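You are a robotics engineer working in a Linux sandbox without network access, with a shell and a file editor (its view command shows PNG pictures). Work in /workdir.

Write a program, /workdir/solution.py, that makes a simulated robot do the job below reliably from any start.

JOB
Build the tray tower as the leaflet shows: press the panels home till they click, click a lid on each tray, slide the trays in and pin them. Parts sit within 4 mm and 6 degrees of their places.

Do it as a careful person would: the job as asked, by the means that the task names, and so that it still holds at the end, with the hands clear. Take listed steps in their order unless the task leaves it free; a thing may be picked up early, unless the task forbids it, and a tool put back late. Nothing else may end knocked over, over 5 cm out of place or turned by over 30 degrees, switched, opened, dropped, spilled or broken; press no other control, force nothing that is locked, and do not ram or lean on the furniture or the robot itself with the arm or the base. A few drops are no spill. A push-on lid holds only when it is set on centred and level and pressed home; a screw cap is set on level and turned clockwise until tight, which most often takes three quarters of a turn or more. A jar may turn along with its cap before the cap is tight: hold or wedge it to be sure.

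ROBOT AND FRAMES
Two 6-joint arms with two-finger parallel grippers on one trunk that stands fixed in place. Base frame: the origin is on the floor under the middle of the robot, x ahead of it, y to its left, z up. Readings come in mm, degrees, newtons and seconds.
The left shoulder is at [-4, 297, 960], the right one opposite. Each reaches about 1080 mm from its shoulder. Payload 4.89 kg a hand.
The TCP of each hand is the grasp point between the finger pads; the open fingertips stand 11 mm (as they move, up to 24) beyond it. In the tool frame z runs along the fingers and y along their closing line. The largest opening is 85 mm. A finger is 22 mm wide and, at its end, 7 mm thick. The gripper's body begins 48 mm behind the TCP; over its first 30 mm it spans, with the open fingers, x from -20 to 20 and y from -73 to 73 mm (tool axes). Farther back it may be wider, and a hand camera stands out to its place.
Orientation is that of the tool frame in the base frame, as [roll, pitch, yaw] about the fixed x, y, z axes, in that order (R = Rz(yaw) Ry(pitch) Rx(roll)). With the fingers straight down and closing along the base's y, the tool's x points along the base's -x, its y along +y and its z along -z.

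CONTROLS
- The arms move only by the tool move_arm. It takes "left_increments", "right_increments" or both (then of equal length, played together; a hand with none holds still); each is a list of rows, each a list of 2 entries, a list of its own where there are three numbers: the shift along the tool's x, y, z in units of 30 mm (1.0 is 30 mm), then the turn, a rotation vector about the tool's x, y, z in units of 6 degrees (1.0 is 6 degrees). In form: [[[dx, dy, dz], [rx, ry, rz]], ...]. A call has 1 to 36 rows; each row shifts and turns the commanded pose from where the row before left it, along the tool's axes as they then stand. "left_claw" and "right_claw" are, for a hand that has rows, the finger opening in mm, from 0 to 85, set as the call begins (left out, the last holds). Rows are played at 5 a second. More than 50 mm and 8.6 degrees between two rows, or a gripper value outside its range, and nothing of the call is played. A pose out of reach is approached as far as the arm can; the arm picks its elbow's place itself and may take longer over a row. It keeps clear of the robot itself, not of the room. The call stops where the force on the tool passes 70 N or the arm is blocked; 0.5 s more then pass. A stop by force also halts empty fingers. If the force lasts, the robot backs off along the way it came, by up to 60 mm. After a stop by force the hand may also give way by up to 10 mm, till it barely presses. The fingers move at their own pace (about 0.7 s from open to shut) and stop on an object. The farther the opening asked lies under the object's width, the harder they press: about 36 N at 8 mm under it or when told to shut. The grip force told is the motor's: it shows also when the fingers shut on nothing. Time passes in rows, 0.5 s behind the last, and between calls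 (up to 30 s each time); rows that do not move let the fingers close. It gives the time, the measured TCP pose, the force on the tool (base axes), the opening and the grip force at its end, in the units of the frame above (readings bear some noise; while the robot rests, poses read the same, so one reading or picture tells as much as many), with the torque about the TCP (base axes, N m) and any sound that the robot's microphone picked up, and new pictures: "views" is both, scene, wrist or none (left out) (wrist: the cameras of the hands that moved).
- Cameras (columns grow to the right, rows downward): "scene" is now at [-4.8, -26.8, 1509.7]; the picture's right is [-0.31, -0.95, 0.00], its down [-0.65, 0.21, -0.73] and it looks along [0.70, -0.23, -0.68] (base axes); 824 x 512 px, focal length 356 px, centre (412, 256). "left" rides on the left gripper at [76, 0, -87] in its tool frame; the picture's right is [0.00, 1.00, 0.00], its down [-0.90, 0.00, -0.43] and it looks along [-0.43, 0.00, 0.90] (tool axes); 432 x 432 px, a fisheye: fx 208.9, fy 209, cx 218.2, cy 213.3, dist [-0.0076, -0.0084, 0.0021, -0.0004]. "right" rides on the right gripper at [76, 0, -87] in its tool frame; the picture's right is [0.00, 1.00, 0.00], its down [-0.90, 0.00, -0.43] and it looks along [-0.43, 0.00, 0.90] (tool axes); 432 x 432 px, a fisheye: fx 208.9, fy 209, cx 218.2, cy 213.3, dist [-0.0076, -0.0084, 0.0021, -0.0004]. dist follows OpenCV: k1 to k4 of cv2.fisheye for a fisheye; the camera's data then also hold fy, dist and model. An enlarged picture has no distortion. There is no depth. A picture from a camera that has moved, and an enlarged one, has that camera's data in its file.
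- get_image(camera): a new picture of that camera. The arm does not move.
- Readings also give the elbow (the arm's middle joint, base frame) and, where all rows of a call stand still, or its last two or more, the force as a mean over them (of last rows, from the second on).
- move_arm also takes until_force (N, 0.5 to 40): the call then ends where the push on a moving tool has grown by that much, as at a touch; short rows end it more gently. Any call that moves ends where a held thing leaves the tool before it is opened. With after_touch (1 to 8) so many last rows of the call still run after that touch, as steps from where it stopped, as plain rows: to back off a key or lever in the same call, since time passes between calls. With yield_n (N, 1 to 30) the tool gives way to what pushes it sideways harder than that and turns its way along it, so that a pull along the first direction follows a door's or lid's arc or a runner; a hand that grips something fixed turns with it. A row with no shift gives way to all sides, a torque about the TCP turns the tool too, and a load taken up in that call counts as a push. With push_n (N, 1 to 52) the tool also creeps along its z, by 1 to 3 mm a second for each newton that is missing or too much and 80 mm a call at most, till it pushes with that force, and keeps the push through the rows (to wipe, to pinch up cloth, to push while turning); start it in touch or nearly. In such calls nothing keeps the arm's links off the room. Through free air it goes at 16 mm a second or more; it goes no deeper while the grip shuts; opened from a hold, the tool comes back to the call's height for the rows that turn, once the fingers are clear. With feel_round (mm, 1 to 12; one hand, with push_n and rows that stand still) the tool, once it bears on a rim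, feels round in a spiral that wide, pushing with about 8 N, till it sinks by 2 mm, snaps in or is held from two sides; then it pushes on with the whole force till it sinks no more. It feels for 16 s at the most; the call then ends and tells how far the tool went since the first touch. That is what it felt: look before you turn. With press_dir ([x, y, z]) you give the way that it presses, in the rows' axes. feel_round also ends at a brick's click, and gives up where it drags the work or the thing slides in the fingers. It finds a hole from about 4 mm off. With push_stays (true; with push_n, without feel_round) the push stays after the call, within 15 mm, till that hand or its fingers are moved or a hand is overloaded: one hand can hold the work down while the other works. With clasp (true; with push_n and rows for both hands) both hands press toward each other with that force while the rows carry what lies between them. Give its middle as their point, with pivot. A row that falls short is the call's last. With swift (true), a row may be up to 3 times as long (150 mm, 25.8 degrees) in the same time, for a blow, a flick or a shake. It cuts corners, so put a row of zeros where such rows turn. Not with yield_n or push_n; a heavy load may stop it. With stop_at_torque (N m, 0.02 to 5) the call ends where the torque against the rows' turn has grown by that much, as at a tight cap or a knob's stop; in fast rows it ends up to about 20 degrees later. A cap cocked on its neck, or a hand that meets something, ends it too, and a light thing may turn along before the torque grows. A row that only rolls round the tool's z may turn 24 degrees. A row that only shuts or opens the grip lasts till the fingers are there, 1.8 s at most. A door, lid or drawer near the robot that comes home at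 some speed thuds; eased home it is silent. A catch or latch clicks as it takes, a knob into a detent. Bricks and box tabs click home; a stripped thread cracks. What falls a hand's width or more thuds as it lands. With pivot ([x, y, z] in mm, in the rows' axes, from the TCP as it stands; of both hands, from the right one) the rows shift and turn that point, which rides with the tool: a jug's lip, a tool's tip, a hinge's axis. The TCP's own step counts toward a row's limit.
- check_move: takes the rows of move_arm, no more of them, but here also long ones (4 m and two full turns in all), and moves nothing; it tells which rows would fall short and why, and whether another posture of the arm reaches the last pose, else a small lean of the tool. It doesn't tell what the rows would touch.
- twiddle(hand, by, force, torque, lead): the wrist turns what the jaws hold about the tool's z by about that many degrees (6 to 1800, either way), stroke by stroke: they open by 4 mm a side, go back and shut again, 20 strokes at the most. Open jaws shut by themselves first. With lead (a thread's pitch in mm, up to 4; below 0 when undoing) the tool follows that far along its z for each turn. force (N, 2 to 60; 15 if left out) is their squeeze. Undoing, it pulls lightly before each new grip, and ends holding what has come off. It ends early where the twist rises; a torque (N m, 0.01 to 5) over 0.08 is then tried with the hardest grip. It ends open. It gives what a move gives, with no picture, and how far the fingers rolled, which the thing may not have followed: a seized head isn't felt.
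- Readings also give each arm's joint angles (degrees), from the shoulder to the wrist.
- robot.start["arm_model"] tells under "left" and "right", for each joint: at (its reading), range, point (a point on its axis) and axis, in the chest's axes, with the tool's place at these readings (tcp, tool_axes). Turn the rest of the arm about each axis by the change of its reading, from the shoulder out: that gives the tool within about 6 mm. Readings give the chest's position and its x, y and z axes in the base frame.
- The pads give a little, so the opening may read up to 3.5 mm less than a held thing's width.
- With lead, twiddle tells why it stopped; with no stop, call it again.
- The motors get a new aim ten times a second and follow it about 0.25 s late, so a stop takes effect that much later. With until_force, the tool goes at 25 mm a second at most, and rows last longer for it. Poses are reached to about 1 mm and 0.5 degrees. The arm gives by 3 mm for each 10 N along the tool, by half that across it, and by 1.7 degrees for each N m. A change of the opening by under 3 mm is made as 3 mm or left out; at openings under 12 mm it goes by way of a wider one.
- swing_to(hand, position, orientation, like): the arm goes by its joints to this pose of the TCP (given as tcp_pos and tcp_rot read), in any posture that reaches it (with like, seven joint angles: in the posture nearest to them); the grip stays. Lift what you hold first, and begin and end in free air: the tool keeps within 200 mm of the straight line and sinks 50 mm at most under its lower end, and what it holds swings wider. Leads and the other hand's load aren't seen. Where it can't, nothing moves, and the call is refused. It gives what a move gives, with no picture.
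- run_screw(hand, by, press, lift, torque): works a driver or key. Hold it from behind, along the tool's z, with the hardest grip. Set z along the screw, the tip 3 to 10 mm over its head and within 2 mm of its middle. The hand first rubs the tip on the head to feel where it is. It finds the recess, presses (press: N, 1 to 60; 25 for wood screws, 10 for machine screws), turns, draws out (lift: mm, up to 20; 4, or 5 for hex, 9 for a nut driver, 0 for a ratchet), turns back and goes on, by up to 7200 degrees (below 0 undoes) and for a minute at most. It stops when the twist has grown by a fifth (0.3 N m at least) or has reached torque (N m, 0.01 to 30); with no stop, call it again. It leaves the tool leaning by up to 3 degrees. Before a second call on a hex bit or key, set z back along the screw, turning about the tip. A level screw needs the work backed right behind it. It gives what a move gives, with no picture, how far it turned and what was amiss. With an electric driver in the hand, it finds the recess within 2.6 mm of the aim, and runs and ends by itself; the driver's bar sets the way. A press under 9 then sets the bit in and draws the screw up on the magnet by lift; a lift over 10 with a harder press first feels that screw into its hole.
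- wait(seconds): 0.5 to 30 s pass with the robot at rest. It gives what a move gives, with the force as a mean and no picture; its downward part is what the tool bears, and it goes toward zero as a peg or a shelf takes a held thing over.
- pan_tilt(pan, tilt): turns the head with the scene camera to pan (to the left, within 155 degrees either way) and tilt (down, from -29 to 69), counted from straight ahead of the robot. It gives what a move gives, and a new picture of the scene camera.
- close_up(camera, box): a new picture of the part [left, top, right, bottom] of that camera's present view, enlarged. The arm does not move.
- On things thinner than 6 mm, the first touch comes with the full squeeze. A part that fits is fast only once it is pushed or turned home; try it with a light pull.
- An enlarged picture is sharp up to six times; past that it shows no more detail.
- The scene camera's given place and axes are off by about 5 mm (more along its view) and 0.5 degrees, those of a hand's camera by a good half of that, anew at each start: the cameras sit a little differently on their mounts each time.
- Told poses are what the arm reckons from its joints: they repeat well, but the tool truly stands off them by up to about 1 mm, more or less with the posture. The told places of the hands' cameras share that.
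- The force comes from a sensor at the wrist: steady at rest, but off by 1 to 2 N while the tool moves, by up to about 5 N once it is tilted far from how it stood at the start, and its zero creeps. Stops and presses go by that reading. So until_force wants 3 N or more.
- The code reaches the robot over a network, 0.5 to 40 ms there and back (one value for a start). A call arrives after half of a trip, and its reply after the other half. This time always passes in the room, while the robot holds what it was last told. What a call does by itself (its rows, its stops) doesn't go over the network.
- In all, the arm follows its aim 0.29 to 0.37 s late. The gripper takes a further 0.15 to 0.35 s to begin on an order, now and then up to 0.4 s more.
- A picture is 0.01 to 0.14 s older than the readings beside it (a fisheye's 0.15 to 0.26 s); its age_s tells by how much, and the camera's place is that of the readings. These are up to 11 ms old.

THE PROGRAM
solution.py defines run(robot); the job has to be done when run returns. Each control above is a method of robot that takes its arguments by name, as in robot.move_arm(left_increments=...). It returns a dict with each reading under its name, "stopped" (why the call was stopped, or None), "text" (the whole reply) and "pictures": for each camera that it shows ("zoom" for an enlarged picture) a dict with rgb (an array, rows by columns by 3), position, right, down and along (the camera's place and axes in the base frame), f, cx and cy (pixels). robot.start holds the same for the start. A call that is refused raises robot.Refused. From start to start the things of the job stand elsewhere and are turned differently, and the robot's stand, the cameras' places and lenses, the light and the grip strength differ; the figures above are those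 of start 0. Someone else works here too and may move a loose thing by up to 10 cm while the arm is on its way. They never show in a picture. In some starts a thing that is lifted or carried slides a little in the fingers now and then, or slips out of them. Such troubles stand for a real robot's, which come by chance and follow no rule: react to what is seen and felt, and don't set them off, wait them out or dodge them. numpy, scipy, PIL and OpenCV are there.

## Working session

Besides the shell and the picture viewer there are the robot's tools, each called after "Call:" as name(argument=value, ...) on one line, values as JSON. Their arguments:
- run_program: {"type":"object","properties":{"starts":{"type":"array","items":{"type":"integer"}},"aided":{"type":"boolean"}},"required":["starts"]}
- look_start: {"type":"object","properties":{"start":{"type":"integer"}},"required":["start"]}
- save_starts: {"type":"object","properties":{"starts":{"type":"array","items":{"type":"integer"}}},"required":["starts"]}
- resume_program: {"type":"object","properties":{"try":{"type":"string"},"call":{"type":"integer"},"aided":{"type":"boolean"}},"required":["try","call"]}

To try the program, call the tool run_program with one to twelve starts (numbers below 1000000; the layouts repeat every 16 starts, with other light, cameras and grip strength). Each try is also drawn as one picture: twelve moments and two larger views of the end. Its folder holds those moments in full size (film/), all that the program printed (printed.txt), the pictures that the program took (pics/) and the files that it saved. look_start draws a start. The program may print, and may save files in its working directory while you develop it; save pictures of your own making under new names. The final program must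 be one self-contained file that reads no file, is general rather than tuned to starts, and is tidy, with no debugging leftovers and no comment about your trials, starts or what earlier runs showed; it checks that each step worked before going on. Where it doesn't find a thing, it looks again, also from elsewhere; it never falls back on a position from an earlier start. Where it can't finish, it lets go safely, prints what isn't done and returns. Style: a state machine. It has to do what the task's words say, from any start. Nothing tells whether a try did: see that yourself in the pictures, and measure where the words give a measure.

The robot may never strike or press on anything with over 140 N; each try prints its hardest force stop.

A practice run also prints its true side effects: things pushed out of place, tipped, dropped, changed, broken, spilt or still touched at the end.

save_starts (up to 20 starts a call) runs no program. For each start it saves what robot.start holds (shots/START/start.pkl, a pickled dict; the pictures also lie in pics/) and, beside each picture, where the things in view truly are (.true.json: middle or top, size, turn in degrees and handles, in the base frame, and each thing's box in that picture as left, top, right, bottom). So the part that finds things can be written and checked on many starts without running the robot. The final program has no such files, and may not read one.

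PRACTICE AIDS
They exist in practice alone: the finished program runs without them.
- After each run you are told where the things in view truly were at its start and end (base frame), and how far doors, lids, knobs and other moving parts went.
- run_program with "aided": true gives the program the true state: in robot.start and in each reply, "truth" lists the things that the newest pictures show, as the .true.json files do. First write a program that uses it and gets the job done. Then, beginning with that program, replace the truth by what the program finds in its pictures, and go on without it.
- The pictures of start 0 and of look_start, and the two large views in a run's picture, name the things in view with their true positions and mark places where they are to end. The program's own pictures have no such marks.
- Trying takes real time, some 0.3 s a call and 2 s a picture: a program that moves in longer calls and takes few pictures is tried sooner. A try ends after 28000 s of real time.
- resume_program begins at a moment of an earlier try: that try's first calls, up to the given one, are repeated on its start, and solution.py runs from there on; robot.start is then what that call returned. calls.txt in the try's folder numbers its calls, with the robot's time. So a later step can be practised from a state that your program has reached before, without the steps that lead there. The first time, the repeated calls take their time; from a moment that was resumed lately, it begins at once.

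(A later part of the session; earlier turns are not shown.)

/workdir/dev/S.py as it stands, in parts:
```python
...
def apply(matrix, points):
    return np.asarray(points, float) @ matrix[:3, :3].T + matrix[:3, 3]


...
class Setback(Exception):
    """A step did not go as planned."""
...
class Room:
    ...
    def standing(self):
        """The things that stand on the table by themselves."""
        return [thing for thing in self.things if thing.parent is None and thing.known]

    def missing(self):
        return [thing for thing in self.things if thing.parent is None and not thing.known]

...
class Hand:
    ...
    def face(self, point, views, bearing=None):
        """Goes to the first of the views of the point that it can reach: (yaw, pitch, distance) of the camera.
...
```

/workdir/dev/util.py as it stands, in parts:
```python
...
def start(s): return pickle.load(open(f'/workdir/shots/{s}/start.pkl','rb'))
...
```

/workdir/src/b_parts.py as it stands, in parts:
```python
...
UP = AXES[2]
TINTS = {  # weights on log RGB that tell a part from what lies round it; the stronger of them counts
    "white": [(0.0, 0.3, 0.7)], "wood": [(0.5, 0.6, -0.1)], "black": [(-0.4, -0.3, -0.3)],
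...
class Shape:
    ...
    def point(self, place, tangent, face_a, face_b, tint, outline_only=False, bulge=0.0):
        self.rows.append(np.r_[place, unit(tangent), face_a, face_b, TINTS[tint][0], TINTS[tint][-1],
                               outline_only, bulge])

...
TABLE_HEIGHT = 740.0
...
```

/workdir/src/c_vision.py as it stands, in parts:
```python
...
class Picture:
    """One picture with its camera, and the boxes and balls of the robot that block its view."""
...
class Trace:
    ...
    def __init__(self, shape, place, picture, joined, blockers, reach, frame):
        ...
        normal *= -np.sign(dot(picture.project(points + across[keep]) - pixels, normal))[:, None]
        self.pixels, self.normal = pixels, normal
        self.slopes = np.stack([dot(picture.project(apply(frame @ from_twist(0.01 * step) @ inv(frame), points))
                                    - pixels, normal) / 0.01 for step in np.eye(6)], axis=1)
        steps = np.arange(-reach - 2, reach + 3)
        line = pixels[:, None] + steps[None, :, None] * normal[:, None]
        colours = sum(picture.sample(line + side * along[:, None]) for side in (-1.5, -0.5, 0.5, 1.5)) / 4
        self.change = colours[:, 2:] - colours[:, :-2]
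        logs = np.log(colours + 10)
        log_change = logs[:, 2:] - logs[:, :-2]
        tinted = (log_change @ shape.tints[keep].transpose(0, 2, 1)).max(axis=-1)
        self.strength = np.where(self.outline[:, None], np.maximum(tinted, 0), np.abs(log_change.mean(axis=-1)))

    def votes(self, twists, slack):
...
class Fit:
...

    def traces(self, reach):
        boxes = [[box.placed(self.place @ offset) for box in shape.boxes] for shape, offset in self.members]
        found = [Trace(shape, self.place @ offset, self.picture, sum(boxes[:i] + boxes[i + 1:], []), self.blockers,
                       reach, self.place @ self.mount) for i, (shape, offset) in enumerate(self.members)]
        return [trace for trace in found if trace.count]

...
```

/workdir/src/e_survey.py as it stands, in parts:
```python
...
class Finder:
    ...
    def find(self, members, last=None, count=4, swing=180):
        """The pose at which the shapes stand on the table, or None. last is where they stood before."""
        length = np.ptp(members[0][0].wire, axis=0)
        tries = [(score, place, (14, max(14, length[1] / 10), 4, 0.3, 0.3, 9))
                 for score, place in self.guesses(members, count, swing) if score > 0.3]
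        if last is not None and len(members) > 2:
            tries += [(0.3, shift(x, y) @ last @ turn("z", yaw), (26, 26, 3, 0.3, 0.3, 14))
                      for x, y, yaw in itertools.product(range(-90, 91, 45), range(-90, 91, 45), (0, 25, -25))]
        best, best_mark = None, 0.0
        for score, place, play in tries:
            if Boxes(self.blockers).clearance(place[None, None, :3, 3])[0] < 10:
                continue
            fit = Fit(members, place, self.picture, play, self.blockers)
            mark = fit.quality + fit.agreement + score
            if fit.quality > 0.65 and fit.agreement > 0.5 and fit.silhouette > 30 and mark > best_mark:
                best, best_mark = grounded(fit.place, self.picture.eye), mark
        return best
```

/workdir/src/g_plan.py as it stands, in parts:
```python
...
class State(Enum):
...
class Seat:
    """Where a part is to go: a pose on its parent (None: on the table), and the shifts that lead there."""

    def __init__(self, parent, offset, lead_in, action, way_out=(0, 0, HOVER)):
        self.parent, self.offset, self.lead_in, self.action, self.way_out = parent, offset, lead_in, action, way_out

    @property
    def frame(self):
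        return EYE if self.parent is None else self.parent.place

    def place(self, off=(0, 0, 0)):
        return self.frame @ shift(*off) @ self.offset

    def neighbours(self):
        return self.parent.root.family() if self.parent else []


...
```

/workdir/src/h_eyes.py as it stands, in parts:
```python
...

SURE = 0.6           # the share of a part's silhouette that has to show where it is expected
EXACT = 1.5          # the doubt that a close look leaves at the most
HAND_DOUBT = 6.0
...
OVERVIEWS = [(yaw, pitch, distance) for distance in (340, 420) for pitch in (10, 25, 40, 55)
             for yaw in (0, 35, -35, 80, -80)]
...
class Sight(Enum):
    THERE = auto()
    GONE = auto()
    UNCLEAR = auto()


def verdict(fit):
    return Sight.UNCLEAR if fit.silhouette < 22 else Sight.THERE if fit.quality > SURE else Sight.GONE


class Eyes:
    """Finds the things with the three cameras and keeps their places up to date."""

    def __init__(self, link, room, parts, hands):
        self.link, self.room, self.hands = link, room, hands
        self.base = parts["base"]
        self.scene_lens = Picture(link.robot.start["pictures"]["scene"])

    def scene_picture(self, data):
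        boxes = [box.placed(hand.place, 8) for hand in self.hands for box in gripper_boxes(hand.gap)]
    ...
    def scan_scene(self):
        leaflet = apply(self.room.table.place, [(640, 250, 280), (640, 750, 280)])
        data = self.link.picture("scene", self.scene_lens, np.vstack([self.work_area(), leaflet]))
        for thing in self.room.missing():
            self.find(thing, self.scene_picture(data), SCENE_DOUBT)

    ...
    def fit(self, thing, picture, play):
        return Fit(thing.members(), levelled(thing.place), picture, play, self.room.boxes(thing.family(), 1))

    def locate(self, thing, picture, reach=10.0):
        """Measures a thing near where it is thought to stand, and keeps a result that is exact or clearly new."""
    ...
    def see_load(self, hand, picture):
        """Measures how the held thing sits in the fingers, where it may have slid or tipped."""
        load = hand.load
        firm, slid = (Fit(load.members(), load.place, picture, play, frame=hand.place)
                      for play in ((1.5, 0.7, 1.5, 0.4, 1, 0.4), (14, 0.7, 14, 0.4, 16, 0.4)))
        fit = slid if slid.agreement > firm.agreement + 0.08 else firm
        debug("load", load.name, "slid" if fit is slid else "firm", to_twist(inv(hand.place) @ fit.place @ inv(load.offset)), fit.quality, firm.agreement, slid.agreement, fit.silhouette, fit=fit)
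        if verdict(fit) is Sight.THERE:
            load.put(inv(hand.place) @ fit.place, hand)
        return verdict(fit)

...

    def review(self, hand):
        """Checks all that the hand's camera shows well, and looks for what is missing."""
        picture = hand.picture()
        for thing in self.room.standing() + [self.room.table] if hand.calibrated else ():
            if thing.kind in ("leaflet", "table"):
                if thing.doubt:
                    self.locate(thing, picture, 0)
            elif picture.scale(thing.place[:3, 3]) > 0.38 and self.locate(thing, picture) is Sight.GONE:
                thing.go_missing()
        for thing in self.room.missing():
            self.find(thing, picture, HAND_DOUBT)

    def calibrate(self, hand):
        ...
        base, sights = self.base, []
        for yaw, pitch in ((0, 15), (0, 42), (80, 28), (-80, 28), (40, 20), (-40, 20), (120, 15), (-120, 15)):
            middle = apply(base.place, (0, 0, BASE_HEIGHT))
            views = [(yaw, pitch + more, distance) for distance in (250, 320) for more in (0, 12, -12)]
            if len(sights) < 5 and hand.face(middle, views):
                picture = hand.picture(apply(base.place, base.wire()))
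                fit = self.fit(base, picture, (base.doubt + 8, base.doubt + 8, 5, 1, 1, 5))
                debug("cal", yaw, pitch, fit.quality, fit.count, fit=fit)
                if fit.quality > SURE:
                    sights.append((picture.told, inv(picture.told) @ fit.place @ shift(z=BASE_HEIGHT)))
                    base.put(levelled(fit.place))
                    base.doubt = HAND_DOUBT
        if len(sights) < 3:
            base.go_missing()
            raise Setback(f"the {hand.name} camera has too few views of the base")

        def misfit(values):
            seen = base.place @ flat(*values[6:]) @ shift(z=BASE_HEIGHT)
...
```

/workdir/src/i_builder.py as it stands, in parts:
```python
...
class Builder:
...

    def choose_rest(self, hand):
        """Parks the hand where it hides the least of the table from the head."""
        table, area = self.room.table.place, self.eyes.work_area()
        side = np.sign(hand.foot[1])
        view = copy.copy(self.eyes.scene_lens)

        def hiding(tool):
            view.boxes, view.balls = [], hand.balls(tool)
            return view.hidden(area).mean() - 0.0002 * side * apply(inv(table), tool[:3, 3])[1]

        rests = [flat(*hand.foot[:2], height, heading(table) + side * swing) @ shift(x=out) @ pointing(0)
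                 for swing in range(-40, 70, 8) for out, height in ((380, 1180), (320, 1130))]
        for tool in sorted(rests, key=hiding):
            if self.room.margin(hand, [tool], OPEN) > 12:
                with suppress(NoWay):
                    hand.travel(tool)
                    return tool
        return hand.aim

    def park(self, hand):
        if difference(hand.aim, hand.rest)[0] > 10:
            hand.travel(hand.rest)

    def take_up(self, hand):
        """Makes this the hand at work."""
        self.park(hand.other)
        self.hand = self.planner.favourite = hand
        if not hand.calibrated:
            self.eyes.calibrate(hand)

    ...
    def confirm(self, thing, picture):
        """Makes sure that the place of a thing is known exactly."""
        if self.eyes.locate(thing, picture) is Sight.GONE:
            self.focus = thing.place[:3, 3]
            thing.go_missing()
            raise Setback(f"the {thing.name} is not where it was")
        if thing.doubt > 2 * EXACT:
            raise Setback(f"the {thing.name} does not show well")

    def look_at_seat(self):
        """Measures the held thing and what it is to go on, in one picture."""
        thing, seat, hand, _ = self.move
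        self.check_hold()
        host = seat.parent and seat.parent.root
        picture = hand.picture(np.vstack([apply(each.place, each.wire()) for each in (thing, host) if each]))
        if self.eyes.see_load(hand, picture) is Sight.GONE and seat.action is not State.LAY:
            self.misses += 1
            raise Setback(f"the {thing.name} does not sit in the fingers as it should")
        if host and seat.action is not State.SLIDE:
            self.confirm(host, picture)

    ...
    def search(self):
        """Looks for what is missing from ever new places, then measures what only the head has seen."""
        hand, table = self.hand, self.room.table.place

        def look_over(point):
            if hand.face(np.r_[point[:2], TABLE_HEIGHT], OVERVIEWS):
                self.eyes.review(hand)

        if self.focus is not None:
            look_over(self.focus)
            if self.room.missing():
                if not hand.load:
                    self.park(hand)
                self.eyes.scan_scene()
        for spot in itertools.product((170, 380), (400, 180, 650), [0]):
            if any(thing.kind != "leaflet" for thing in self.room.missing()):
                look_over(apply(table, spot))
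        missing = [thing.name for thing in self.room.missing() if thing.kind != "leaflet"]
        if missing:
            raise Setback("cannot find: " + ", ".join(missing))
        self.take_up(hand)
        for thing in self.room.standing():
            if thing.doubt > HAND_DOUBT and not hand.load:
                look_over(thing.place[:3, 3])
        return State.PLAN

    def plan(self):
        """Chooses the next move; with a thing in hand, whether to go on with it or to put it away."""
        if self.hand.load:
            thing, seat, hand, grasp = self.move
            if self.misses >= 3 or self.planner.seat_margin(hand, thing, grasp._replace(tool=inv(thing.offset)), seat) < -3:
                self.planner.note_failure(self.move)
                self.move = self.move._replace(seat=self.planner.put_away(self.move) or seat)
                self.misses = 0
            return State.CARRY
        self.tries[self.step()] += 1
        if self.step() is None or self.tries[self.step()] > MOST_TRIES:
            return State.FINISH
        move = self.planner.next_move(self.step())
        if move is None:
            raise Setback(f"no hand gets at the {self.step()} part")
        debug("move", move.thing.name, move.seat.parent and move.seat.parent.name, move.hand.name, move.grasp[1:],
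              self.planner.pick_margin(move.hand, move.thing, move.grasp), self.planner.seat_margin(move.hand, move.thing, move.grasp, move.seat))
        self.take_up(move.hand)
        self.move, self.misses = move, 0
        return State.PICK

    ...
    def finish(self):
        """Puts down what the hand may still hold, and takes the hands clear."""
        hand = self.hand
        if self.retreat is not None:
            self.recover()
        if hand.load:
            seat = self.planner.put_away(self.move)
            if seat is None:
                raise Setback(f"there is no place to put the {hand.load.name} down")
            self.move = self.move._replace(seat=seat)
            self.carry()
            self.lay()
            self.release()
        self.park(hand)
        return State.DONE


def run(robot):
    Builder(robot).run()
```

```bash
cd /workdir; python3 - <<'E'
def sub(f,a,b):
    s=open(f).read(); assert s.count(a)==1,(f,a,s.count(a)); open(f,'w').write(s.replace(a,b))
sub('src/c_vision.py',"""        logs = np.log(colours + 10)
        log_change = logs[:, 2:] - logs[:, :-2]
        tinted = (log_change @ shape.tints[keep].transpose(0, 2, 1)).max(axis=-1)
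        self.strength = np.where(self.outline[:, None], np.maximum(tinted, 0), np.abs(log_change.mean(axis=-1)))
""","""        level = cv2.blur(colours, (9, 1), borderType=cv2.BORDER_REPLICATE)[:, 1:-1]
        contrast = self.change / ((level + level.mean(axis=-1, keepdims=True)) / 2 + 10)
        tinted = (contrast @ shape.tints[keep].transpose(0, 2, 1)).max(axis=-1)
        self.strength = np.where(self.outline[:, None], np.maximum(tinted, 0), np.abs(contrast.mean(axis=-1)))
""")
sub('src/b_parts.py',"weights on log RGB that tell","weights on the contrasts in R, G and B that tell")
sub('src/c_vision.py',"""    def traces(self, reach):""","""    @property
    def match(self):
        return (self.quality + self.agreement) / 2

    def traces(self, reach):""")
sub('src/e_survey.py',"""            mark = fit.quality + fit.agreement + score
            if fit.quality > 0.65 and fit.agreement > 0.5 and fit.silhouette > 30 and mark > best_mark:""","""            mark = 2 * fit.match + score
            if fit.match > 0.65 and fit.silhouette > 30 and mark > best_mark:""")
sub('src/h_eyes.py',"""SURE = 0.6           # the share of a part's silhouette that has to show where it is expected
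""","""SURE = 0.6           # the share of a part's edges that has to show where it is expected
""")
sub('src/h_eyes.py',"""    THERE = auto()
    GONE = auto()
    UNCLEAR = auto()


def verdict(fit):
    return Sight.UNCLEAR if fit.silhouette < 22 else Sight.THERE if fit.quality > SURE else Sight.GONE
""","""    THERE = auto()
    DOUBTFUL = auto()
    GONE = auto()
    HIDDEN = auto()


def verdict(fit):
    if fit.silhouette < 22:
        return Sight.HIDDEN
    return Sight.THERE if fit.match > SURE else Sight.DOUBTFUL if fit.match > 0.42 else Sight.GONE
""")
sub('src/h_eyes.py',"""        self.scene_lens = Picture(link.robot.start["pictures"]["scene"])
""","""        self.scene_lens = Picture(link.robot.start["pictures"]["scene"])
        self.looks = Counter()   # by hand and spot
""")
sub('src/h_eyes.py',"""    def review(self, hand):
        \"\"\"Checks all that the hand's camera shows well, and looks for what is missing.\"\"\"
        picture = hand.picture()
""","""    def look_over(self, hand, point):
        \"\"\"Checks all that the hand's camera shows round a point, from a new side each time, and finds what is missing.\"\"\"
        spot = hand.name, round(point[0] / 120), round(point[1] / 120)
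        first = 3 * self.looks[spot] % len(OVERVIEWS)
        self.looks[spot] += 1
        if not hand.face(np.r_[point[:2], TABLE_HEIGHT], OVERVIEWS[first:] + OVERVIEWS[:first]):
            return
        picture = hand.picture()
""")
sub('src/h_eyes.py',"if fit.quality > SURE:\n                    sights","if verdict(fit) is Sight.THERE:\n                    sights")
sub('src/i_builder.py',"""        if self.eyes.locate(thing, picture) is Sight.GONE:""","""        if self.eyes.locate(thing, picture) in (Sight.GONE, Sight.DOUBTFUL):""")
sub('src/i_builder.py',"""is Sight.GONE and seat.action is not State.LAY""","""in (Sight.GONE, Sight.DOUBTFUL) and seat.action is not State.LAY""")
s=open('src/i_builder.py').read()
a=s.index("        hand, table = self.hand, self.room.table.place\n"); b=s.index("    def plan(self):")
s=s[:a]+'''        hand = self.hand
        if self.focus is not None:
            self.eyes.look_over(hand, self.focus)
        if self.lost():
            if not hand.load:
                self.park(hand)
            self.eyes.scan_scene()
        for spot in itertools.product((170, 380), (400, 180, 650), [0]):
            if self.lost():
                self.eyes.look_over(hand, apply(self.room.table.place, spot))
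        if self.parts["base"].known:
            self.take_up(hand)
        for thing in self.room.standing():
            if thing.known and thing.doubt > HAND_DOUBT and not hand.load:
                self.eyes.look_over(hand, thing.place[:3, 3])
        if self.lost():
            raise Setback("cannot find: " + ", ".join(self.lost()))
        return State.PLAN

'''+s[b:]
s=s.replace('''    def choose_rest(self, hand):''','''    def lost(self):
        return [thing.name for thing in self.room.missing() if thing.kind != "leaflet"]

    def choose_rest(self, hand):''')
open('src/i_builder.py','w').write(s)
E
./build.sh dev/dbg.py; python3 -c "import solution"; cat src/g_plan.py
```

```text
# ---------------------------------------------------------------- choosing grasps and places

class State(Enum):
    SURVEY = auto()
    SEARCH = auto()
    PLAN = auto()
    PICK = auto()
    CARRY = auto()
    PRESS = auto()
    SLIDE = auto()
    THREAD = auto()
    LAY = auto()
    RELEASE = auto()
    CHECK = auto()
    RECOVER = auto()
    FINISH = auto()
    DONE = auto()


HOVER = 55.0        # the height over a grasp from which the hand looks, and to which it lifts
AMPLE = 14.0        # more room than this makes a move no better
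LEANS = (0, 10, -10, 20, -20, 30, -30, 40, -40)
TRAY_ENTRY = -100.0
FACING = -90.0      # on the table, the heading of a tray or the tower whose front is toward the robot

Grasp = namedtuple("Grasp", "tool lean width opening cost askew")
Move = namedtuple("Move", "thing seat hand grasp")


def grasps_at(spot, yaws, width, opening, cost=0.0, leans=LEANS, askew=False):
    """Tool poses in a part's frame that pinch it at the spot, with the pads' lowest corner at the spot's height."""
    def tool(yaw, lean):
        tips = shift(np.clip(0.24 * lean, -7, 7), 0, 11 * abs(np.sin(np.radians(lean))))
        return shift(*spot) @ turn("z", yaw) @ tips @ pointing(0, lean) @ shift(z=-fingertip(width))

    return [Grasp(tool(yaw, lean), lean, width, opening, cost + max(0.1 * lean, -0.15 * lean), askew)
            for yaw in yaws for lean in leans]


def knob_grasps(height, width, length):
    """Pinches of an oblong knob. Those askew may turn the part; they only serve to fetch it from a corner."""
    spot = (0, 0, height)
    return (grasps_at(spot, ACROSS, width, width + 17) + grasps_at(spot, LENGTHWISE, length, length + 17, 2)
            + grasps_at(spot, (70, 110, -70, -110), width, width + 26, 9, LEANS[3:], askew=True)
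            + grasps_at(spot, (20, 160, -20, -160), length, length + 17, 11, LEANS[3:], askew=True))


ACROSS, LENGTHWISE = (90, -90), (0, 180)
GRASPS = {
    **dict.fromkeys(PANELS, grasps_at((0, 0, PANEL_HEIGHT - 22), ACROSS, 6, 24)),
    "top": knob_grasps(TOP_PLATE + 3, 14, 44),
    "lid": knob_grasps(LID_PLATE + 1.3, 12, 36),
    "pin": grasps_at((0, 0, PIN_LENGTH - PIN_HEAD + 2), range(0, 360, 30), 18, 38),
}
TRAY_GRASPS = (grasps_at((0, -65, 2), ACROSS, 26, 40, 1, LEANS + (15, 25, 35))
               + grasps_at((0, 0, 3), ACROSS, 54, 68) + grasps_at((0, 25, 3), ACROSS, 54, 68, 1))
OPEN_TRAY_GRASPS = (grasps_at((0, -57.5, 4.5), LENGTHWISE, 33, 48, 2) + grasps_at((0, 42.5, 4.5), LENGTHWISE, 3, 20, 6)
                    + grasps_at((25.5, 0, 4.5), ACROSS, 3, 20, 6) + grasps_at((-25.5, 0, 4.5), ACROSS, 3, 20, 6))


def grasps_of(thing):
    """The ways to hold a part. A closed tray can be lifted by its lid, and the base by its top or else by a panel."""
    handles = ([child for child in thing.children if child.kind in ("lid", "top")]
               or [child for child in thing.children if child.kind in PANELS])
    riders = [grasp._replace(tool=child.offset @ grasp.tool, cost=grasp.cost + 1)
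              for child in handles for grasp in GRASPS[child.kind] if not grasp.askew]
    if thing.kind in TRAYS:
        return TRAY_GRASPS + (riders or OPEN_TRAY_GRASPS)
    return GRASPS.get(thing.kind, riders)


class Seat:
    """Where a part is to go: a pose on its parent (None: on the table), and the shifts that lead there."""

    def __init__(self, parent, offset, lead_in, action, way_out=(0, 0, HOVER)):
        self.parent, self.offset, self.lead_in, self.action, self.way_out = parent, offset, lead_in, action, way_out

    @property
    def frame(self):
        return EYE if self.parent is None else self.parent.place

    def place(self, off=(0, 0, 0)):
        return self.frame @ shift(*off) @ self.offset

    def neighbours(self):
        return self.parent.root.family() if self.parent else []


def table_seat(place):
    return Seat(None, place, [(0, 0, 35)], State.LAY)


def lid_seats(tray):
    return [Seat(tray, ON_TRAY @ turn("z", yaw), [(0, 0, 45), (0, 0, 9)], State.PRESS) for yaw in (0, 180)]


def tower_seats(base, kind):
    offset = IN_TOWER[kind]
    if kind in TRAYS:
        return [Seat(base, offset, [(0, TRAY_ENTRY - 12, 45), (0, TRAY_ENTRY, 3)], State.SLIDE, (0, -30, 35))]
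    if kind == "pin":
        return [Seat(base, offset @ turn("z", yaw), [(0, 0, 140)], State.THREAD, (0, -10, HOVER))
                for yaw in range(0, 360, 30)]
    if kind == "top":
        return [Seat(base, offset, [(0, 0, 45), (0, 0, 13)], State.PRESS)]
    if kind == "back":
        return [Seat(base, offset @ turn("z", yaw), [(0, 0, 45), (0, 0, 17)], State.PRESS) for yaw in (0, 180)]
    return [Seat(base, offset, [(0, -16, 45), (0, -3, 17)], State.PRESS)]


class Planner:
    """Chooses the next part to move, the hand, the grasp and the seat."""

    def __init__(self, room, parts, hands):
        self.room, self.parts, self.hands = room, parts, hands
        self.base = parts["base"]
        self.favourite = None
        self.failures = Counter()
        self.seat_margins = {}   # those worked out for the move that is being chosen

    def note_failure(self, move):
        self.failures[move.thing, move.hand, move.grasp.tool.tobytes()] += 1

    def forget_failure(self, move):
        self.failures[move.thing, move.hand, move.grasp.tool.tobytes()] -= 1

    def pick_margin(self, hand, thing, grasp):
        tools = [shift(z=rise) @ thing.place @ grasp.tool for rise in (0, 18, 36, HOVER)]
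        return self.room.margin(hand, tools, grasp.opening, ignore=[thing], beside=thing.root.family())

    def seat_margin(self, hand, thing, grasp, seat):
        stops = list(seat.lead_in) + [np.array(seat.lead_in[-1]) / 2, (0, 0, 0)]
        margin = self.room.margin(hand, [seat.place(off) @ grasp.tool for off in stops], grasp.width,
                                  (thing, inv(grasp.tool)), beside=seat.neighbours())
        if margin < 0:
            return margin
        leaving = [seat.place(off) @ grasp.tool for off in ((0, 0, 0), seat.way_out)]
        return min(margin, self.room.margin(hand, leaving, grasp.width + 10, ignore=thing.family(),
                                            beside=seat.neighbours()))

    def known_seat_margin(self, hand, thing, grasp, seat):
        scene = tuple(other.offset.tobytes() for other in self.room.standing() if other is not thing)
        key = hand, thing, grasp.tool.tobytes(), seat.offset.tobytes(), scene
        if key not in self.seat_margins:
            self.seat_margins[key] = self.seat_margin(hand, thing, grasp, seat)
        return self.seat_margins[key]

    def holds(self, thing, action, steepest=90):
        """Each hand and grasp with its cost, the cheapest first. Pressing is best done upright."""
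        options = [(grasp.cost + 0.004 * grasp.lean ** 2 * (action is State.PRESS) + 3 * (hand is not self.favourite)
                    + 2 * (not hand.calibrated) + 4 * self.failures[thing, hand, grasp.tool.tobytes()], hand, grasp)
                   for hand in self.hands for grasp in grasps_of(thing)
                   if action is not State.PRESS or (abs(grasp.lean) <= steepest and not grasp.askew)]
        return sorted(options, key=lambda option: option[0])

    def has_way(self, move):
        thing, seat, hand, grasp = move
        over, before = shift(z=HOVER) @ thing.place @ grasp.tool, seat.place(seat.lead_in[0]) @ grasp.tool
        return self.room.route(hand, over, before, grasp.width, (thing, inv(grasp.tool))) is not None

    def direct(self, things, seats, least, steepest=90):
        """The best move that takes one of the things straight to one of the seats, or None."""
        best, best_mark = None, -np.inf
        options = [hold + (thing,) for thing in things for hold in self.holds(thing, seats[0].action, steepest)]
        for cost, hand, grasp, thing in sorted(options, key=lambda option: option[0]):
            for seat in seats:
                needed = max(least, best_mark + cost + 0.01)
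                if needed > AMPLE:
                    return best
                margin = min(self.known_seat_margin(hand, thing, grasp, seat), AMPLE)
                if margin >= needed:
                    margin = min(margin, self.pick_margin(hand, thing, grasp))
                    if margin >= needed and self.has_way(Move(thing, seat, hand, grasp)):
                        best, best_mark = Move(thing, seat, hand, grasp), margin - cost
        return best

    def can_seat(self, thing, seats, least, steepest=90):
        """Whether some hand could put the thing into one of the seats, were it holding it."""
        return any(self.known_seat_margin(hand, thing, grasp, seat) >= least
                   for _, hand, grasp in self.holds(thing, seats[0].action, steepest) for seat in seats)

    def can_pick(self, things, least):
        return any(self.pick_margin(hand, thing, grasp) >= least
                   for thing in things for _, hand, grasp in self.holds(thing, State.LAY))

    def free_spots(self, thing, best_yaw):
        """Poses on the table that keep clear of its edges and of all other things, the nearest first."""
        table = self.room.table.place
        x, y, _ = apply(inv(table), thing.place[:3, 3])
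        spacing, clearance = (20, 8) if thing is self.base else (40, 16)
        steps = spacing * np.arange(-16, 17)
        spots = sorted(itertools.product(steps, steps, range(-180, 180, 30)),
                       key=lambda spot: np.hypot(*spot[:2]) + abs(spot[2]))
        others = self.room.boxes(thing.family())
        solids, centres = Boxes(others), np.array([[box.frame[:3, 3] for box in others]])
        for dx, dy, yaw in spots:
            spot = flat(x + dx, y + dy, 0, best_yaw + yaw)
            points = apply(spot, thing.shape.wire)
            if points[:, :2].min() < 20 or points[:, 0].max() > 480 or points[:, 1].max() > TABLE_SIZE[1] - 20:
                continue
            own = Boxes(box.placed(table @ spot) for box in thing.shape.boxes)
            if solids.clearance(apply(table, points)[None])[0] > clearance and own.clearance(centres)[0] > 0:
                yield table @ spot

    def relocation(self, thing, least, suits):
        """A move to a free spot on the table at which suits() holds, or None."""
        holds = [(self.pick_margin(hand, thing, grasp), cost, hand, grasp)
                 for cost, hand, grasp in self.holds(thing, State.LAY)]
        holds = sorted((hold for hold in holds if hold[0] >= least), key=lambda hold: hold[1] - min(hold[0], AMPLE))
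        for place in itertools.islice(self.free_spots(thing, FACING), 800 if holds else 0):
            seat = table_seat(place)
            move = next((Move(thing, seat, hand, grasp) for _, _, hand, grasp in holds[:10]
                         if self.seat_margin(hand, thing, grasp, seat) >= least + 2), None)
            if move:
                with thing.imagined(place):
                    good = suits()
                if good and self.has_way(move):
                    return move
        return None

    def stands_well(self, thing, least):
        """Whether a tray can go straight into the tower, or the tower can take all that is still out."""
        if thing.kind in TRAYS:
            return self.direct([thing], tower_seats(self.base, thing.kind), least) is not None
        return thing is not self.base or not self.parts["top"].fitted or all(
            self.can_seat(self.parts[name], tower_seats(self.base, name), least)
            for name in TRAYS + ("pin",) if not self.parts[name].fitted)

    def clearings(self, things, least):
        """Moves that take a neighbour out of the way of the hand that is to pick up one of the things."""
        for other in self.room.standing():
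            if other not in things and grasps_of(other):
                with other.imagined(shift(z=-TABLE_HEIGHT)):
                    helps = self.can_pick(things, least + 4)
                if helps:
                    yield self.relocation(other, least, lambda: self.can_pick(things, least + 4)
                                          and self.stands_well(other, least + 2))

    def options(self, things, seats, least):
        """Moves toward getting one of the things into one of the seats, the plainest first; None for each that fails."""
        host, roomy = seats[0].parent, least + 2
        if not self.stands_well(self.base, least):
            yield self.relocation(self.base, least, lambda: self.stands_well(self.base, least + 6))
        yield self.direct(things, seats, least, steepest=30 if least else 90)
        if not self.can_pick(things, least):
            yield from self.clearings(things, least)
        elif things[0].parent is not None:
            yield self.relocation(host, least, lambda: self.direct(things, seats, roomy, steepest=20))
        elif self.can_seat(things[0], seats, roomy, steepest=20):
            for thing in things:
                yield self.relocation(thing, least, lambda: self.direct([thing], seats, roomy, steepest=20))
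        else:
            if not self.can_pick([host], least):
                yield from self.clearings([host], least)
            yield self.relocation(host, least, lambda: self.can_seat(things[0], seats, least + 6, steepest=20)
                                  and self.stands_well(host, roomy))

    def put_away(self, move):
        """A seat for the held thing that is no step forward: its holder, or a free spot on the table."""
        thing, _, hand, grasp = move
        grasp = grasp._replace(tool=inv(thing.offset))
        if thing.kind in IN_HOLDER:
            holder = self.parts["block" if thing.kind == "pin" else "rack"]
            seats = [Seat(holder, IN_HOLDER[thing.kind] @ turn("z", yaw), [(0, 0, 48)], State.LAY)
                     for yaw in range(0, 360, {"pin": 30, "back": 180}.get(thing.kind, 360))] if holder.known else []
        else:
            seats = map(table_seat, self.free_spots(thing, heading(inv(self.room.table.place) @ thing.place)))
        return next((seat for seat in itertools.islice(seats, 200) if self.seat_margin(hand, thing, grasp, seat) >= 0), None)

    def next_move(self, name):
        """The next move toward fitting the named part, or None if there is none."""
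        part, self.seat_margins = self.parts[name], {}
        things, seats = [part], tower_seats(self.base, name)
        if name in TRAYS and not part.children:
            things, seats = [thing for thing in self.room.standing() if thing.kind == "lid"], lid_seats(part)
        return next((move for least in (4, 0) for move in self.options(things, seats, least) if move), None)
```

Call:
run_program(starts=[34,32])

```text
start 34: the program ran to its end; ended at 674 s after 461 calls; force stops 0; side effects: none; picture: runs/015_start34/film.png
truly, at the start (base frame, mm): tower base middle [773.0, -150.0, 749.0], turned -83.0 degrees; green drill tray middle [601.0, -421.0, 747.0], turned -89.0 degrees; yellow drill tray middle [574.0, -188.0, 747.0], turned 65.0 degrees; red drill tray middle [609.0, -510.0, 747.0], turned -91.0 degrees; blue drill tray middle [585.0, -344.0, 747.0], turned -84.0 degrees; locking pin middle [576.0, 125.0, 815.0], turned -109.0 degrees; teal tower side middle [764.0, 157.0, 822.0], turned -76.0 degrees; tower back middle [785.0, 77.0, 822.0], turned -76.0 degrees; purple tower side middle [805.0, -3.0, 822.0], turned -76.0 degrees; tower top middle [633.0, 22.0, 754.0], turned 93.0 degrees; tray lid middle [753.0, -429.0, 747.0], turned 8.0 degrees; tray lid middle [822.0, -302.0, 747.0], turned -106.0 degrees; tray lid middle [885.0, -514.0, 747.0], turned -180.0 degrees; tray lid middle [874.0, -405.0, 747.0], turned 108.0 degrees; pin block middle [576.0, 125.0, 762.0], turned -109.0 degrees; panel rack middle [785.0, 77.0, 749.0], turned -76.0 degrees
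truly, at the end (base frame, mm): tower base middle [775.0, -149.0, 749.0], turned -84.0 degrees; green drill tray middle [771.0, -149.0, 769.0], turned -83.0 degrees; yellow drill tray middle [771.0, -150.0, 801.0], turned -83.0 degrees; red drill tray middle [771.0, -150.0, 833.0], turned -83.0 degrees; blue drill tray middle [771.0, -150.0, 865.0], turned -83.0 degrees; locking pin middle [723.0, -157.0, 818.0], turned 97.0 degrees; teal tower side middle [782.0, -120.0, 822.0], turned -84.0 degrees; tower back middle [833.0, -143.0, 822.0], turned -84.0 degrees; purple tower side middle [788.0, -176.0, 822.0], turned -84.0 degrees; tower top middle [789.0, -147.0, 904.0], turned -83.0 degrees; tray lid middle [786.0, -148.0, 845.0], turned 97.0 degrees; tray lid middle [786.0, -148.0, 813.0], turned 97.0 degrees; tray lid middle [786.0, -148.0, 877.0], turned -83.0 degrees; tray lid middle [786.0, -148.0, 781.0], turned 97.0 degrees
15  0.77 -0.79 -0.32] 1.00 1.00 96 [0.05 0.15 0.12] #63.0
   grip 11.90 [-1.6  0.3  1.3] 
   lift 11.90 [-1.2  0.3 -0.8] 
   -- CARRY 562.50 
   load lid 4 firm [-0.65  0.2   0.04 -0.02 -0.28 -0.18] 0.97 0.97 0.97 68 #64.0
   locate blue [ 1.03  0.1  -1.32 -0.95] 0.92 0.93 71 [0.1  0.12 0.11] #64.1
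   load lid 4 firm [-0.23 -0.09 -0.37  0.04  0.08 -0.04] 1.00 1.00 1.00 66 #65.0
   locate blue [ 0.36 -0.03  0.59 -0.08] 0.68 0.67 38 [0.71 0.2  0.61] #65.1
   -- PRESS 569.20 
   press [-0.03  0.08  2.53] [ 0.  -0.1  1.6] 11.90 0 
   press [0.03 0.14 2.44] [0.2 0.  7.3] 11.90 0 
   press [0.16 0.6  2.38] [-0.5  0.1 14. ] 11.90 0 
     * move_arm None ['heard: snap']
   press [0.05 0.11 1.38] [-3.3  0.1 18.2] 11.90 1 
   -- RELEASE 579.50 
   -- CHECK 584.00 
   locate blue [ 0.08 -0.14  0.88  0.28] 0.89 0.86 120 [0.06 0.1  0.06] #66.0
   -- PLAN 584.00 
   move blue base right (10, 26, 40, 2.0, False) 21.84 20.00 
   -- PICK 584.00 
   locate blue [-0.04  0.43  0.23 -0.05] 0.94 0.87 88 [0.08 0.22 0.08] #67.0
   grip 25.90 [-0.1  0.1  1. ] 
   lift 25.90 [ 0.1  0.4 -1.1] 
   -- CARRY 598.30 
   locate base [ 0.17 -0.17  0.43 -0.05] 1.00 0.90 149 [0.06 0.08 0.07] #68.0
   load blue firm [-0.61  0.1   0.8  -0.02  0.52  0.02] 1.00 1.00 1.00 9 #69.0
   load blue firm [-0.51  0.16  0.71 -0.03  0.47  0.02] 1.00 0.97 0.97 9 #70.0
   -- SLIDE 607.30 
   slide [ -0.17 -64.55   2.35] [-0.25  0.43 -0.8 ] None 
   midway base [-0.05  0.01 -0.29  0.02 -0.01 -0.07] 0.94 0.97 138 [0.27 0.26 0.34] #71.0
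   slide [-0.15  2.61  1.73] [ 0.31 -1.65 -0.9 ] None 
   down [-0.12  2.41  0.47] [1.4 0.6 3.8] 
   -- RELEASE 619.80 
   -- CHECK 624.00 
   locate base [-0.38  1.55 -0.33 -0.24] 0.91 0.87 170 [0.06 0.08 0.06] #72.0
   tray blue [-0.23  0.89  0.13  0.   -0.02  0.1 ] 0.98 0.95 85 [0.45 0.24 0.42] #72.1
   -- PLAN 625.60 
   move pin base right (0, 18, 38, 0.0, False) 30.00 16.00 
   -- PICK 625.60 
   locate block [-0.12 -0.3  -1.04  0.04] 0.96 0.95 80 [0.11 0.08 0.17] #73.0
   grip 17.50 [ 0.2  0.2 -0.2] 
   lift 17.50 [ 0.1  0.1 -0.2] 
   -- CARRY 644.80 
   load pin firm [-0.06  0.09 -0.04 -0.4   0.19 -0.  ] 0.92 0.92 0.77 73 #74.0
   locate base [ 0.11 -0.36  1.01  0.  ] 1.00 0.94 139 [0.07 0.07 0.07] #74.1
   -- THREAD 652.00 
   thread [ 1.09  0.39 -2.16] [-0.4  0.2  2.1] None 
   -- RELEASE 665.30 
   -- CHECK 669.50 
   locate base [ 0.07 -0.23 -0.61  0.17] 0.85 0.83 137 [0.08 0.09 0.08] #75.0
   -- PLAN 669.50 
   -- FINISH 669.50 
The tray tower is built and pinned.

start 32: the program ran to its end; ended at 873 s after 536 calls; force stops 0; side effects: none; picture: runs/015_start32/film.png
truly, at the start (base frame, mm): tower base middle [738.0, -205.0, 749.0], turned 90.0 degrees; green drill tray middle [726.0, -479.0, 747.0], turned -80.0 degrees; yellow drill tray middle [698.0, -318.0, 747.0], turned -88.0 degrees; red drill tray middle [711.0, -582.0, 747.0], turned 95.0 degrees; blue drill tray middle [724.0, -393.0, 747.0], turned -87.0 degrees; locking pin middle [689.0, 86.0, 815.0], turned -82.0 degrees; teal tower side middle [848.0, 133.0, 822.0], turned -85.0 degrees; tower back middle [855.0, 51.0, 822.0], turned -85.0 degrees; purple tower side middle [862.0, -31.0, 822.0], turned -85.0 degrees; tower top middle [702.0, -75.0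, 754.0], turned 76.0 degrees; tray lid middle [1006.0, -549.0, 747.0], turned -2.0 degrees; tray lid middle [894.0, -189.0, 747.0], turned -97.0 degrees; tray lid middle [918.0, -520.0, 747.0], turned 163.0 degrees; tray lid middle [900.0, -315.0, 747.0], turned -114.0 degrees; pin block middle [689.0, 86.0, 762.0], turned -82.0 degrees; panel rack middle [855.0, 51.0, 749.0], turned -85.0 degrees
truly, at the end (base frame, mm): tower base middle [738.0, -202.0, 749.0], turned 90.0 degrees; green drill tray middle [726.0, -479.0, 747.0], turned -80.0 degrees; yellow drill tray middle [698.0, -318.0, 747.0], turned -88.0 degrees; red drill tray middle [711.0, -582.0, 747.0], turned 95.0 degrees; blue drill tray middle [724.0, -393.0, 747.0], turned -87.0 degrees; locking pin middle [689.0, 86.0, 815.0], turned -82.0 degrees; teal tower side middle [848.0, 133.0, 822.0], turned -85.0 degrees; tower back middle [938.0, 60.0, 756.0], turned -83.0 degrees; purple tower side middle [862.0, -31.0, 822.0], turned -85.0 degrees; tower top middle [702.0, -75.0, 754.0], turned 76.0 degrees; tray lid middle [1006.0, -549.0, 747.0], turned -2.0 degrees; tray lid middle [894.0, -189.0, 747.0], turned -97.0 degrees; tray lid middle [918.0, -520.0, 747.0], turned 163.0 degrees; tray lid middle [900.0, -315.0, 747.0], turned -114.0 degrees
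- PICK 795.90 
   locate rack [ 0.47  0.34  0.45 -0.08] 0.91 0.70 285 [0.08 0.07 0.04] #54.0
   grip 0.00 [ 0.   0.6 -0.7] 
pick: the back is not held as it should be
   -- RECOVER 810.50 
   -- SEARCH 815.60 
   locate rack [-0.9  -0.03  0.22 -0.15] 0.80 0.63 196 [0.17 0.16 0.08] #55.0
   locate block [-0.25  0.81  0.29 -0.52] 1.00 1.00 87 [0.34 0.72 0.85] #55.1
   locate yellow [ 0.    0.   -1.17 -0.  ] 0.00 0.00 0 [inf inf inf] #55.2
   locate blue [-0.    0.    0.79  0.  ] 0.00 0.00 0 [inf inf inf] #55.3
   locate leaflet [ 1.46  1.14 -1.05  0.16] 0.99 0.99 85 [0.91 0.6  0.22] #55.4
   locate base [ 1.11  0.8   0.52 -0.12] 1.00 0.93 88 [0.36 0.27 0.26] #55.5
   locate top [0.83 0.12 0.18 0.01] 1.00 1.00 128 [0.16 0.19 0.28] #55.6
   locate lid 1 [3.6  0.02 0.34 5.22] 0.31 0.31 32 [ 2.25 13.72  4.27] #55.7
   locate lid 4 [-0.2  -1.03  0.39  0.12] 1.00 1.00 96 [0.43 0.55 0.56] #55.8
   locate table [ 0.59  1.43  1.9  -0.33] 0.62 0.62 71 [2.37 1.56 0.15] #55.9
   find lid 1 None 
   find lid 1 (array([ 888.17, -308.02]), np.float64(-113.85687617498452)) 
   locate rack [ 0.22  0.03 -0.04  0.38] 1.00 0.88 47 [0.48 0.9  0.32] #56.0
   locate block [ 0.  -0.  -0.2  0. ] 0.00 0.00 0 [inf inf inf] #56.1
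   locate green [ 2.98  2.   -0.4  -0.99] 0.77 0.80 127 [1.28 0.43 0.6 ] #56.2
   locate yellow [ 2.43  2.2  -1.05 -1.23] 0.99 0.99 128 [0.48 0.25 0.29] #56.3
   locate red [-2.38 -2.54 -1.9   0.38] 1.00 1.00 128 [2.19 0.47 0.87] #56.4
   locate blue [ 4.94  2.04 -0.25 -1.45] 0.95 0.95 128 [0.88 0.31 0.43] #56.5
   locate leaflet [-0.94  1.21  1.98 -0.29] 1.00 1.00 118 [0.5  0.67 0.2 ] #56.6
   locate base [-0.14  0.14  1.08 -0.23] 1.00 1.00 153 [0.11 0.13 0.15] #56.7
   locate top [ 0.63 -0.66 -1.77 -0.01] 1.00 1.00 19 [1.15 0.6  1.58] #56.8
   locate lid 1 [ 1.   14.61 -0.75  0.12] 1.00 1.00 96 [0.36 1.   0.54] #56.9
   locate lid 2 [-0.95 -0.95  0.33  0.2 ] 1.00 1.00 48 [1.66 2.73 1.61] #56.10
   locate lid 3 [-2.08  0.27 -0.34  0.23] 1.00 1.00 96 [1.55 1.53 1.18] #56.11
   locate lid 4 [-0.07  0.35  0.3  -0.11] 1.00 1.00 96 [0.2  0.72 0.47] #56.12
   locate table [-0.75  0.55  1.66  0.24] 0.58 0.58 92 [2.41 2.28 0.28] #56.13
   -- PLAN 847.00 
   move back base left (-20, 6, 24, 3.0, False) 30.00 30.00 
   -- PICK 847.00 
   locate rack [-0.57 -0.05 -0.83  0.14] 0.78 0.54 174 [0.11 0.11 0.07] #57.0
   grip 0.00 [ 0.2 -0.5 -0.3] 
pick: the back is not held as it should be
   -- FINISH 860.90 
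Not done: back, purple, teal, top, green, yellow, red, blue, pin
```

```bash
cd /workdir; cp solution.py dev/sol_015.py; sed -n 38,110p runs/015_start32/printed.txt | cut -c1-200; ls runs/015_start32 runs/015_start32/film
```

```text
   locate leaflet [-1.29  0.76 -0.16 -0.07] 1.00 1.00 23 [1.23 0.77 0.27] #7.4
   locate base [-0.97  1.23  2.2  -0.2 ] 0.65 0.85 156 [0.82 0.24 0.31] #7.5
   locate top [ 0.48  1.36 -0.81  0.31] 0.71 0.79 123 [1.71 0.55 0.75] #7.6
   locate lid 1 [0.47 1.57 0.6  0.27] 1.00 1.00 61 [1.24 0.52 1.22] #7.7
   locate lid 2 [-14.19   7.51  -0.34   0.58] 1.00 1.00 96 [1.14 0.36 0.82] #7.8
   locate lid 3 [-13.94   4.52  -0.41   0.59] 1.00 1.00 96 [0.73 0.4  0.66] #7.9
   locate lid 4 [-1.97 -1.07  0.71  0.29] 1.00 1.00 96 [1.54 0.71 1.16] #7.10
   locate table [ 0.86 -5.61  0.03  0.22] 0.58 0.58 153 [1.61 0.71 0.09] #7.11
   -- PLAN 59.30 
   move back base left (10, 6, 24, 1.0, False) 30.00 30.00 
   cal 0 15 0.80 442 #8.0
   cal 0 42 1.00 442 #9.0
   cal 40 20 1.00 387 #10.0
   cal -40 20 1.00 403 #11.0
   calibrated left [-0.88 -1.84 -6.08  0.65  0.02  0.04  8.23  1.71  0.07 -0.01] 2.87 
   -- PICK 84.00 
   locate rack [ 0.06  2.07  0.96 -0.1 ] 0.99 0.85 300 [0.08 0.06 0.04] #12.0
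   grip 6.00 [-0.1 -0.1 -0.3] 
   lift 6.00 [-0.4  0.1 -1.3] 
   -- CARRY 99.80 
   load back firm [-0.45 -0.01 -0.34  0.02 -0.06  0.03] 0.96 0.96 0.96 124 #13.0
   locate base [-0.36 -0.04  0.62 -0.07] 1.00 1.00 180 [0.08 0.09 0.07] #13.1
   load back firm [ 0.05 -0.07 -0.94 -0.05  0.11  0.08] 0.84 0.84 0.84 124 #14.0
   locate base [-0.13  0.34 -0.41 -0.  ] 1.00 0.99 180 [0.08 0.08 0.06] #14.1
   -- PRESS 106.00 
   press [-0.31 -0.46 10.38] [-0.2 -0.3  0.7] 6.00 0 
   press [-0.21 -0.23  6.18] [-0.5 -0.4  0.8] 6.00 0 
   press [-0.07 -0.55  2.48] [-0.4 -0.1  3.5] 6.00 0 
   press [-0.21 -0.55  2.38] [-1.   0.4  8.4] 6.00 0 
   press [-0.21 -0.75  2.18] [-1.2  0.7 13.3] 6.00 0 
   press [-0.98 -0.48  1.29] [-2.   1.5 17.1] 6.00 0 
   press [-1.58 -0.79  1.2 ] [-1.8  1.2 21.1] 6.00 0 
   press [-1.81 -0.62  1.11] [-1.8  2.3 24.7] 6.00 0 
   press [-1.81 -0.85  1.11] [-2.4  2.8 30.9] 6.00 0 
   press [-2.05 -1.18  1.02] [-2.8  0.3 36.8] 6.00 0 
   press [-2.42 -1.35  0.53] [-3.1  1.1 40.8] 6.00 0 
   press [-2.96 -1.55 -2.17] [-3.7  0.7 41.3] 6.00 0 
   press [-2.95 -1.22 -5.07] [-3.6  1.2 41.5] 6.00 0 
   press [-3.15 -1.32 -7.97] [-4.4  1.7 40.8] 6.00 0 
   press [ -3.15  -1.08 -10.67] [-4.6  1.3 40.7] 6.00 0 
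   press [ -3.49  -1.08 -14.66] [-4.4  1.4 41. ] 6.00 0 
press: the back does not click home
   -- RECOVER 133.20 
   -- PLAN 136.30 
   -- CARRY 136.30 
   load back firm [0.3  0.07 0.19 0.03 0.77 0.03] 0.90 0.89 0.90 124 #15.0
   locate base [ 3.21  0.26 -0.06 -0.77] 1.00 1.00 180 [0.07 0.09 0.07] #15.1
   load back firm [-0.19 -0.22 -0.71  0.08  0.28 -0.05] 0.80 0.79 0.78 124 #16.0
   locate base [-0.22  0.36  0.08  0.01] 1.00 1.00 180 [0.08 0.08 0.07] #16.1
   -- PRESS 139.60 
   press [ 0.56 -0.63 10.57] [0.4 0.2 0.8] 6.00 0 
   press [ 0.76 -0.73  5.77] [-0.1  0.4  0.9] 6.00 0 
   press [ 0.56 -0.63  1.47] [0.4 0.5 1.1] 6.00 0 
   press [ 0.46 -0.43 -1.33] [0.3 0.3 0.4] 6.00 0 
   press [ 0.76 -0.52 -4.13] [0.3 0.6 0.5] 6.00 0 
   press [ 0.46 -0.62 -7.73] [ 0.7 -0.2  0.5] 6.00 0 
   press [  0.16  -0.42 -10.53] [0.8 0.  0.9] 6.00 0 
   press [  0.36  -0.42 -12.83] [ 0.2 -0.3  1.3] 6.00 0 
press: the back does not click home
   -- RECOVER 156.50 
   -- PLAN 158.90 
   -- CARRY 158.90 
   load back firm [-0.32 -0.05  0.3  -0.09  0.62  0.01] 0.85 0.83 0.86 124 #17.0
   locate base [ 0.29 -0.35  0.05 -0.12] 1.00 1.00 180 [0.08 0.09 0.07] #17.1
   load back firm [ 0.13  0.36 -0.18  0.17  0.42  0.03] 0.78 0.77 0.78 124 #18.0
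   locate base [ 0.21 -0.26  0.12  0.03] 1.00 1.00 180 [0.08 0.08 0.07] #18.1
   -- PRESS 162.20 
   press [-0.19 -0.02 10.72] [ 0.2  0.1 -0.3] 6.00 0 
   press [-0.38 -0.42  5.82] [ 0.2 -0.4  0.6] 6.00 0 
   press [0.71 0.09 1.82] [ 0.2 -0.2  0.2] 6.00 0 
   press [ 0.61 -0.11 -1.28] [ 0.7 -0.1  0.4] 6.00 0 
   press [ 0.71  0.1  -4.68] [0.2 0.  0.3] 6.00 0 
   press [ 1.25  0.1  -7.58] [0.3 0.7 0.1] 6.00 0 
runs/015_start32:
calls.txt
f001.pkl
f002.pkl
f003.pkl
f004.pkl
f005.pkl
f006.pkl
f007.pkl
f008.pkl
f009.pkl
f010.pkl
f011.pkl
f012.pkl
f013.pkl
f014.pkl
f015.pkl
f016.pkl
f017.pkl
f018.pkl
f019.pkl
f020.pkl
f021.pkl
f022.pkl
f023.pkl
f024.pkl
f025.pkl
f026.pkl
f027.pkl
f028.pkl
f029.pkl
f030.pkl
f031.pkl
f032.pkl
f033.pkl
f034.pkl
f035.pkl
f036.pkl
f037.pkl
f038.pkl
f039.pkl
f040.pkl
f041.pkl
f042.pkl
f043.pkl
f044.pkl
f045.pkl
f046.pkl
f047.pkl
f048.pkl
f049.pkl
f050.pkl
f051.pkl
f052.pkl
f053.pkl
f054.pkl
f055.pkl
f056.pkl
f057.pkl
film
film.png
pics
printed.txt
solution.py

runs/015_start32/film:
00_0s.png
01_39s.png
02_84s.png
03_110s.png
04_154s.png
05_213s.png
06_296s.png
07_410s.png
08_563s.png
09_662s.png
10_778s.png
11_873s.png
```

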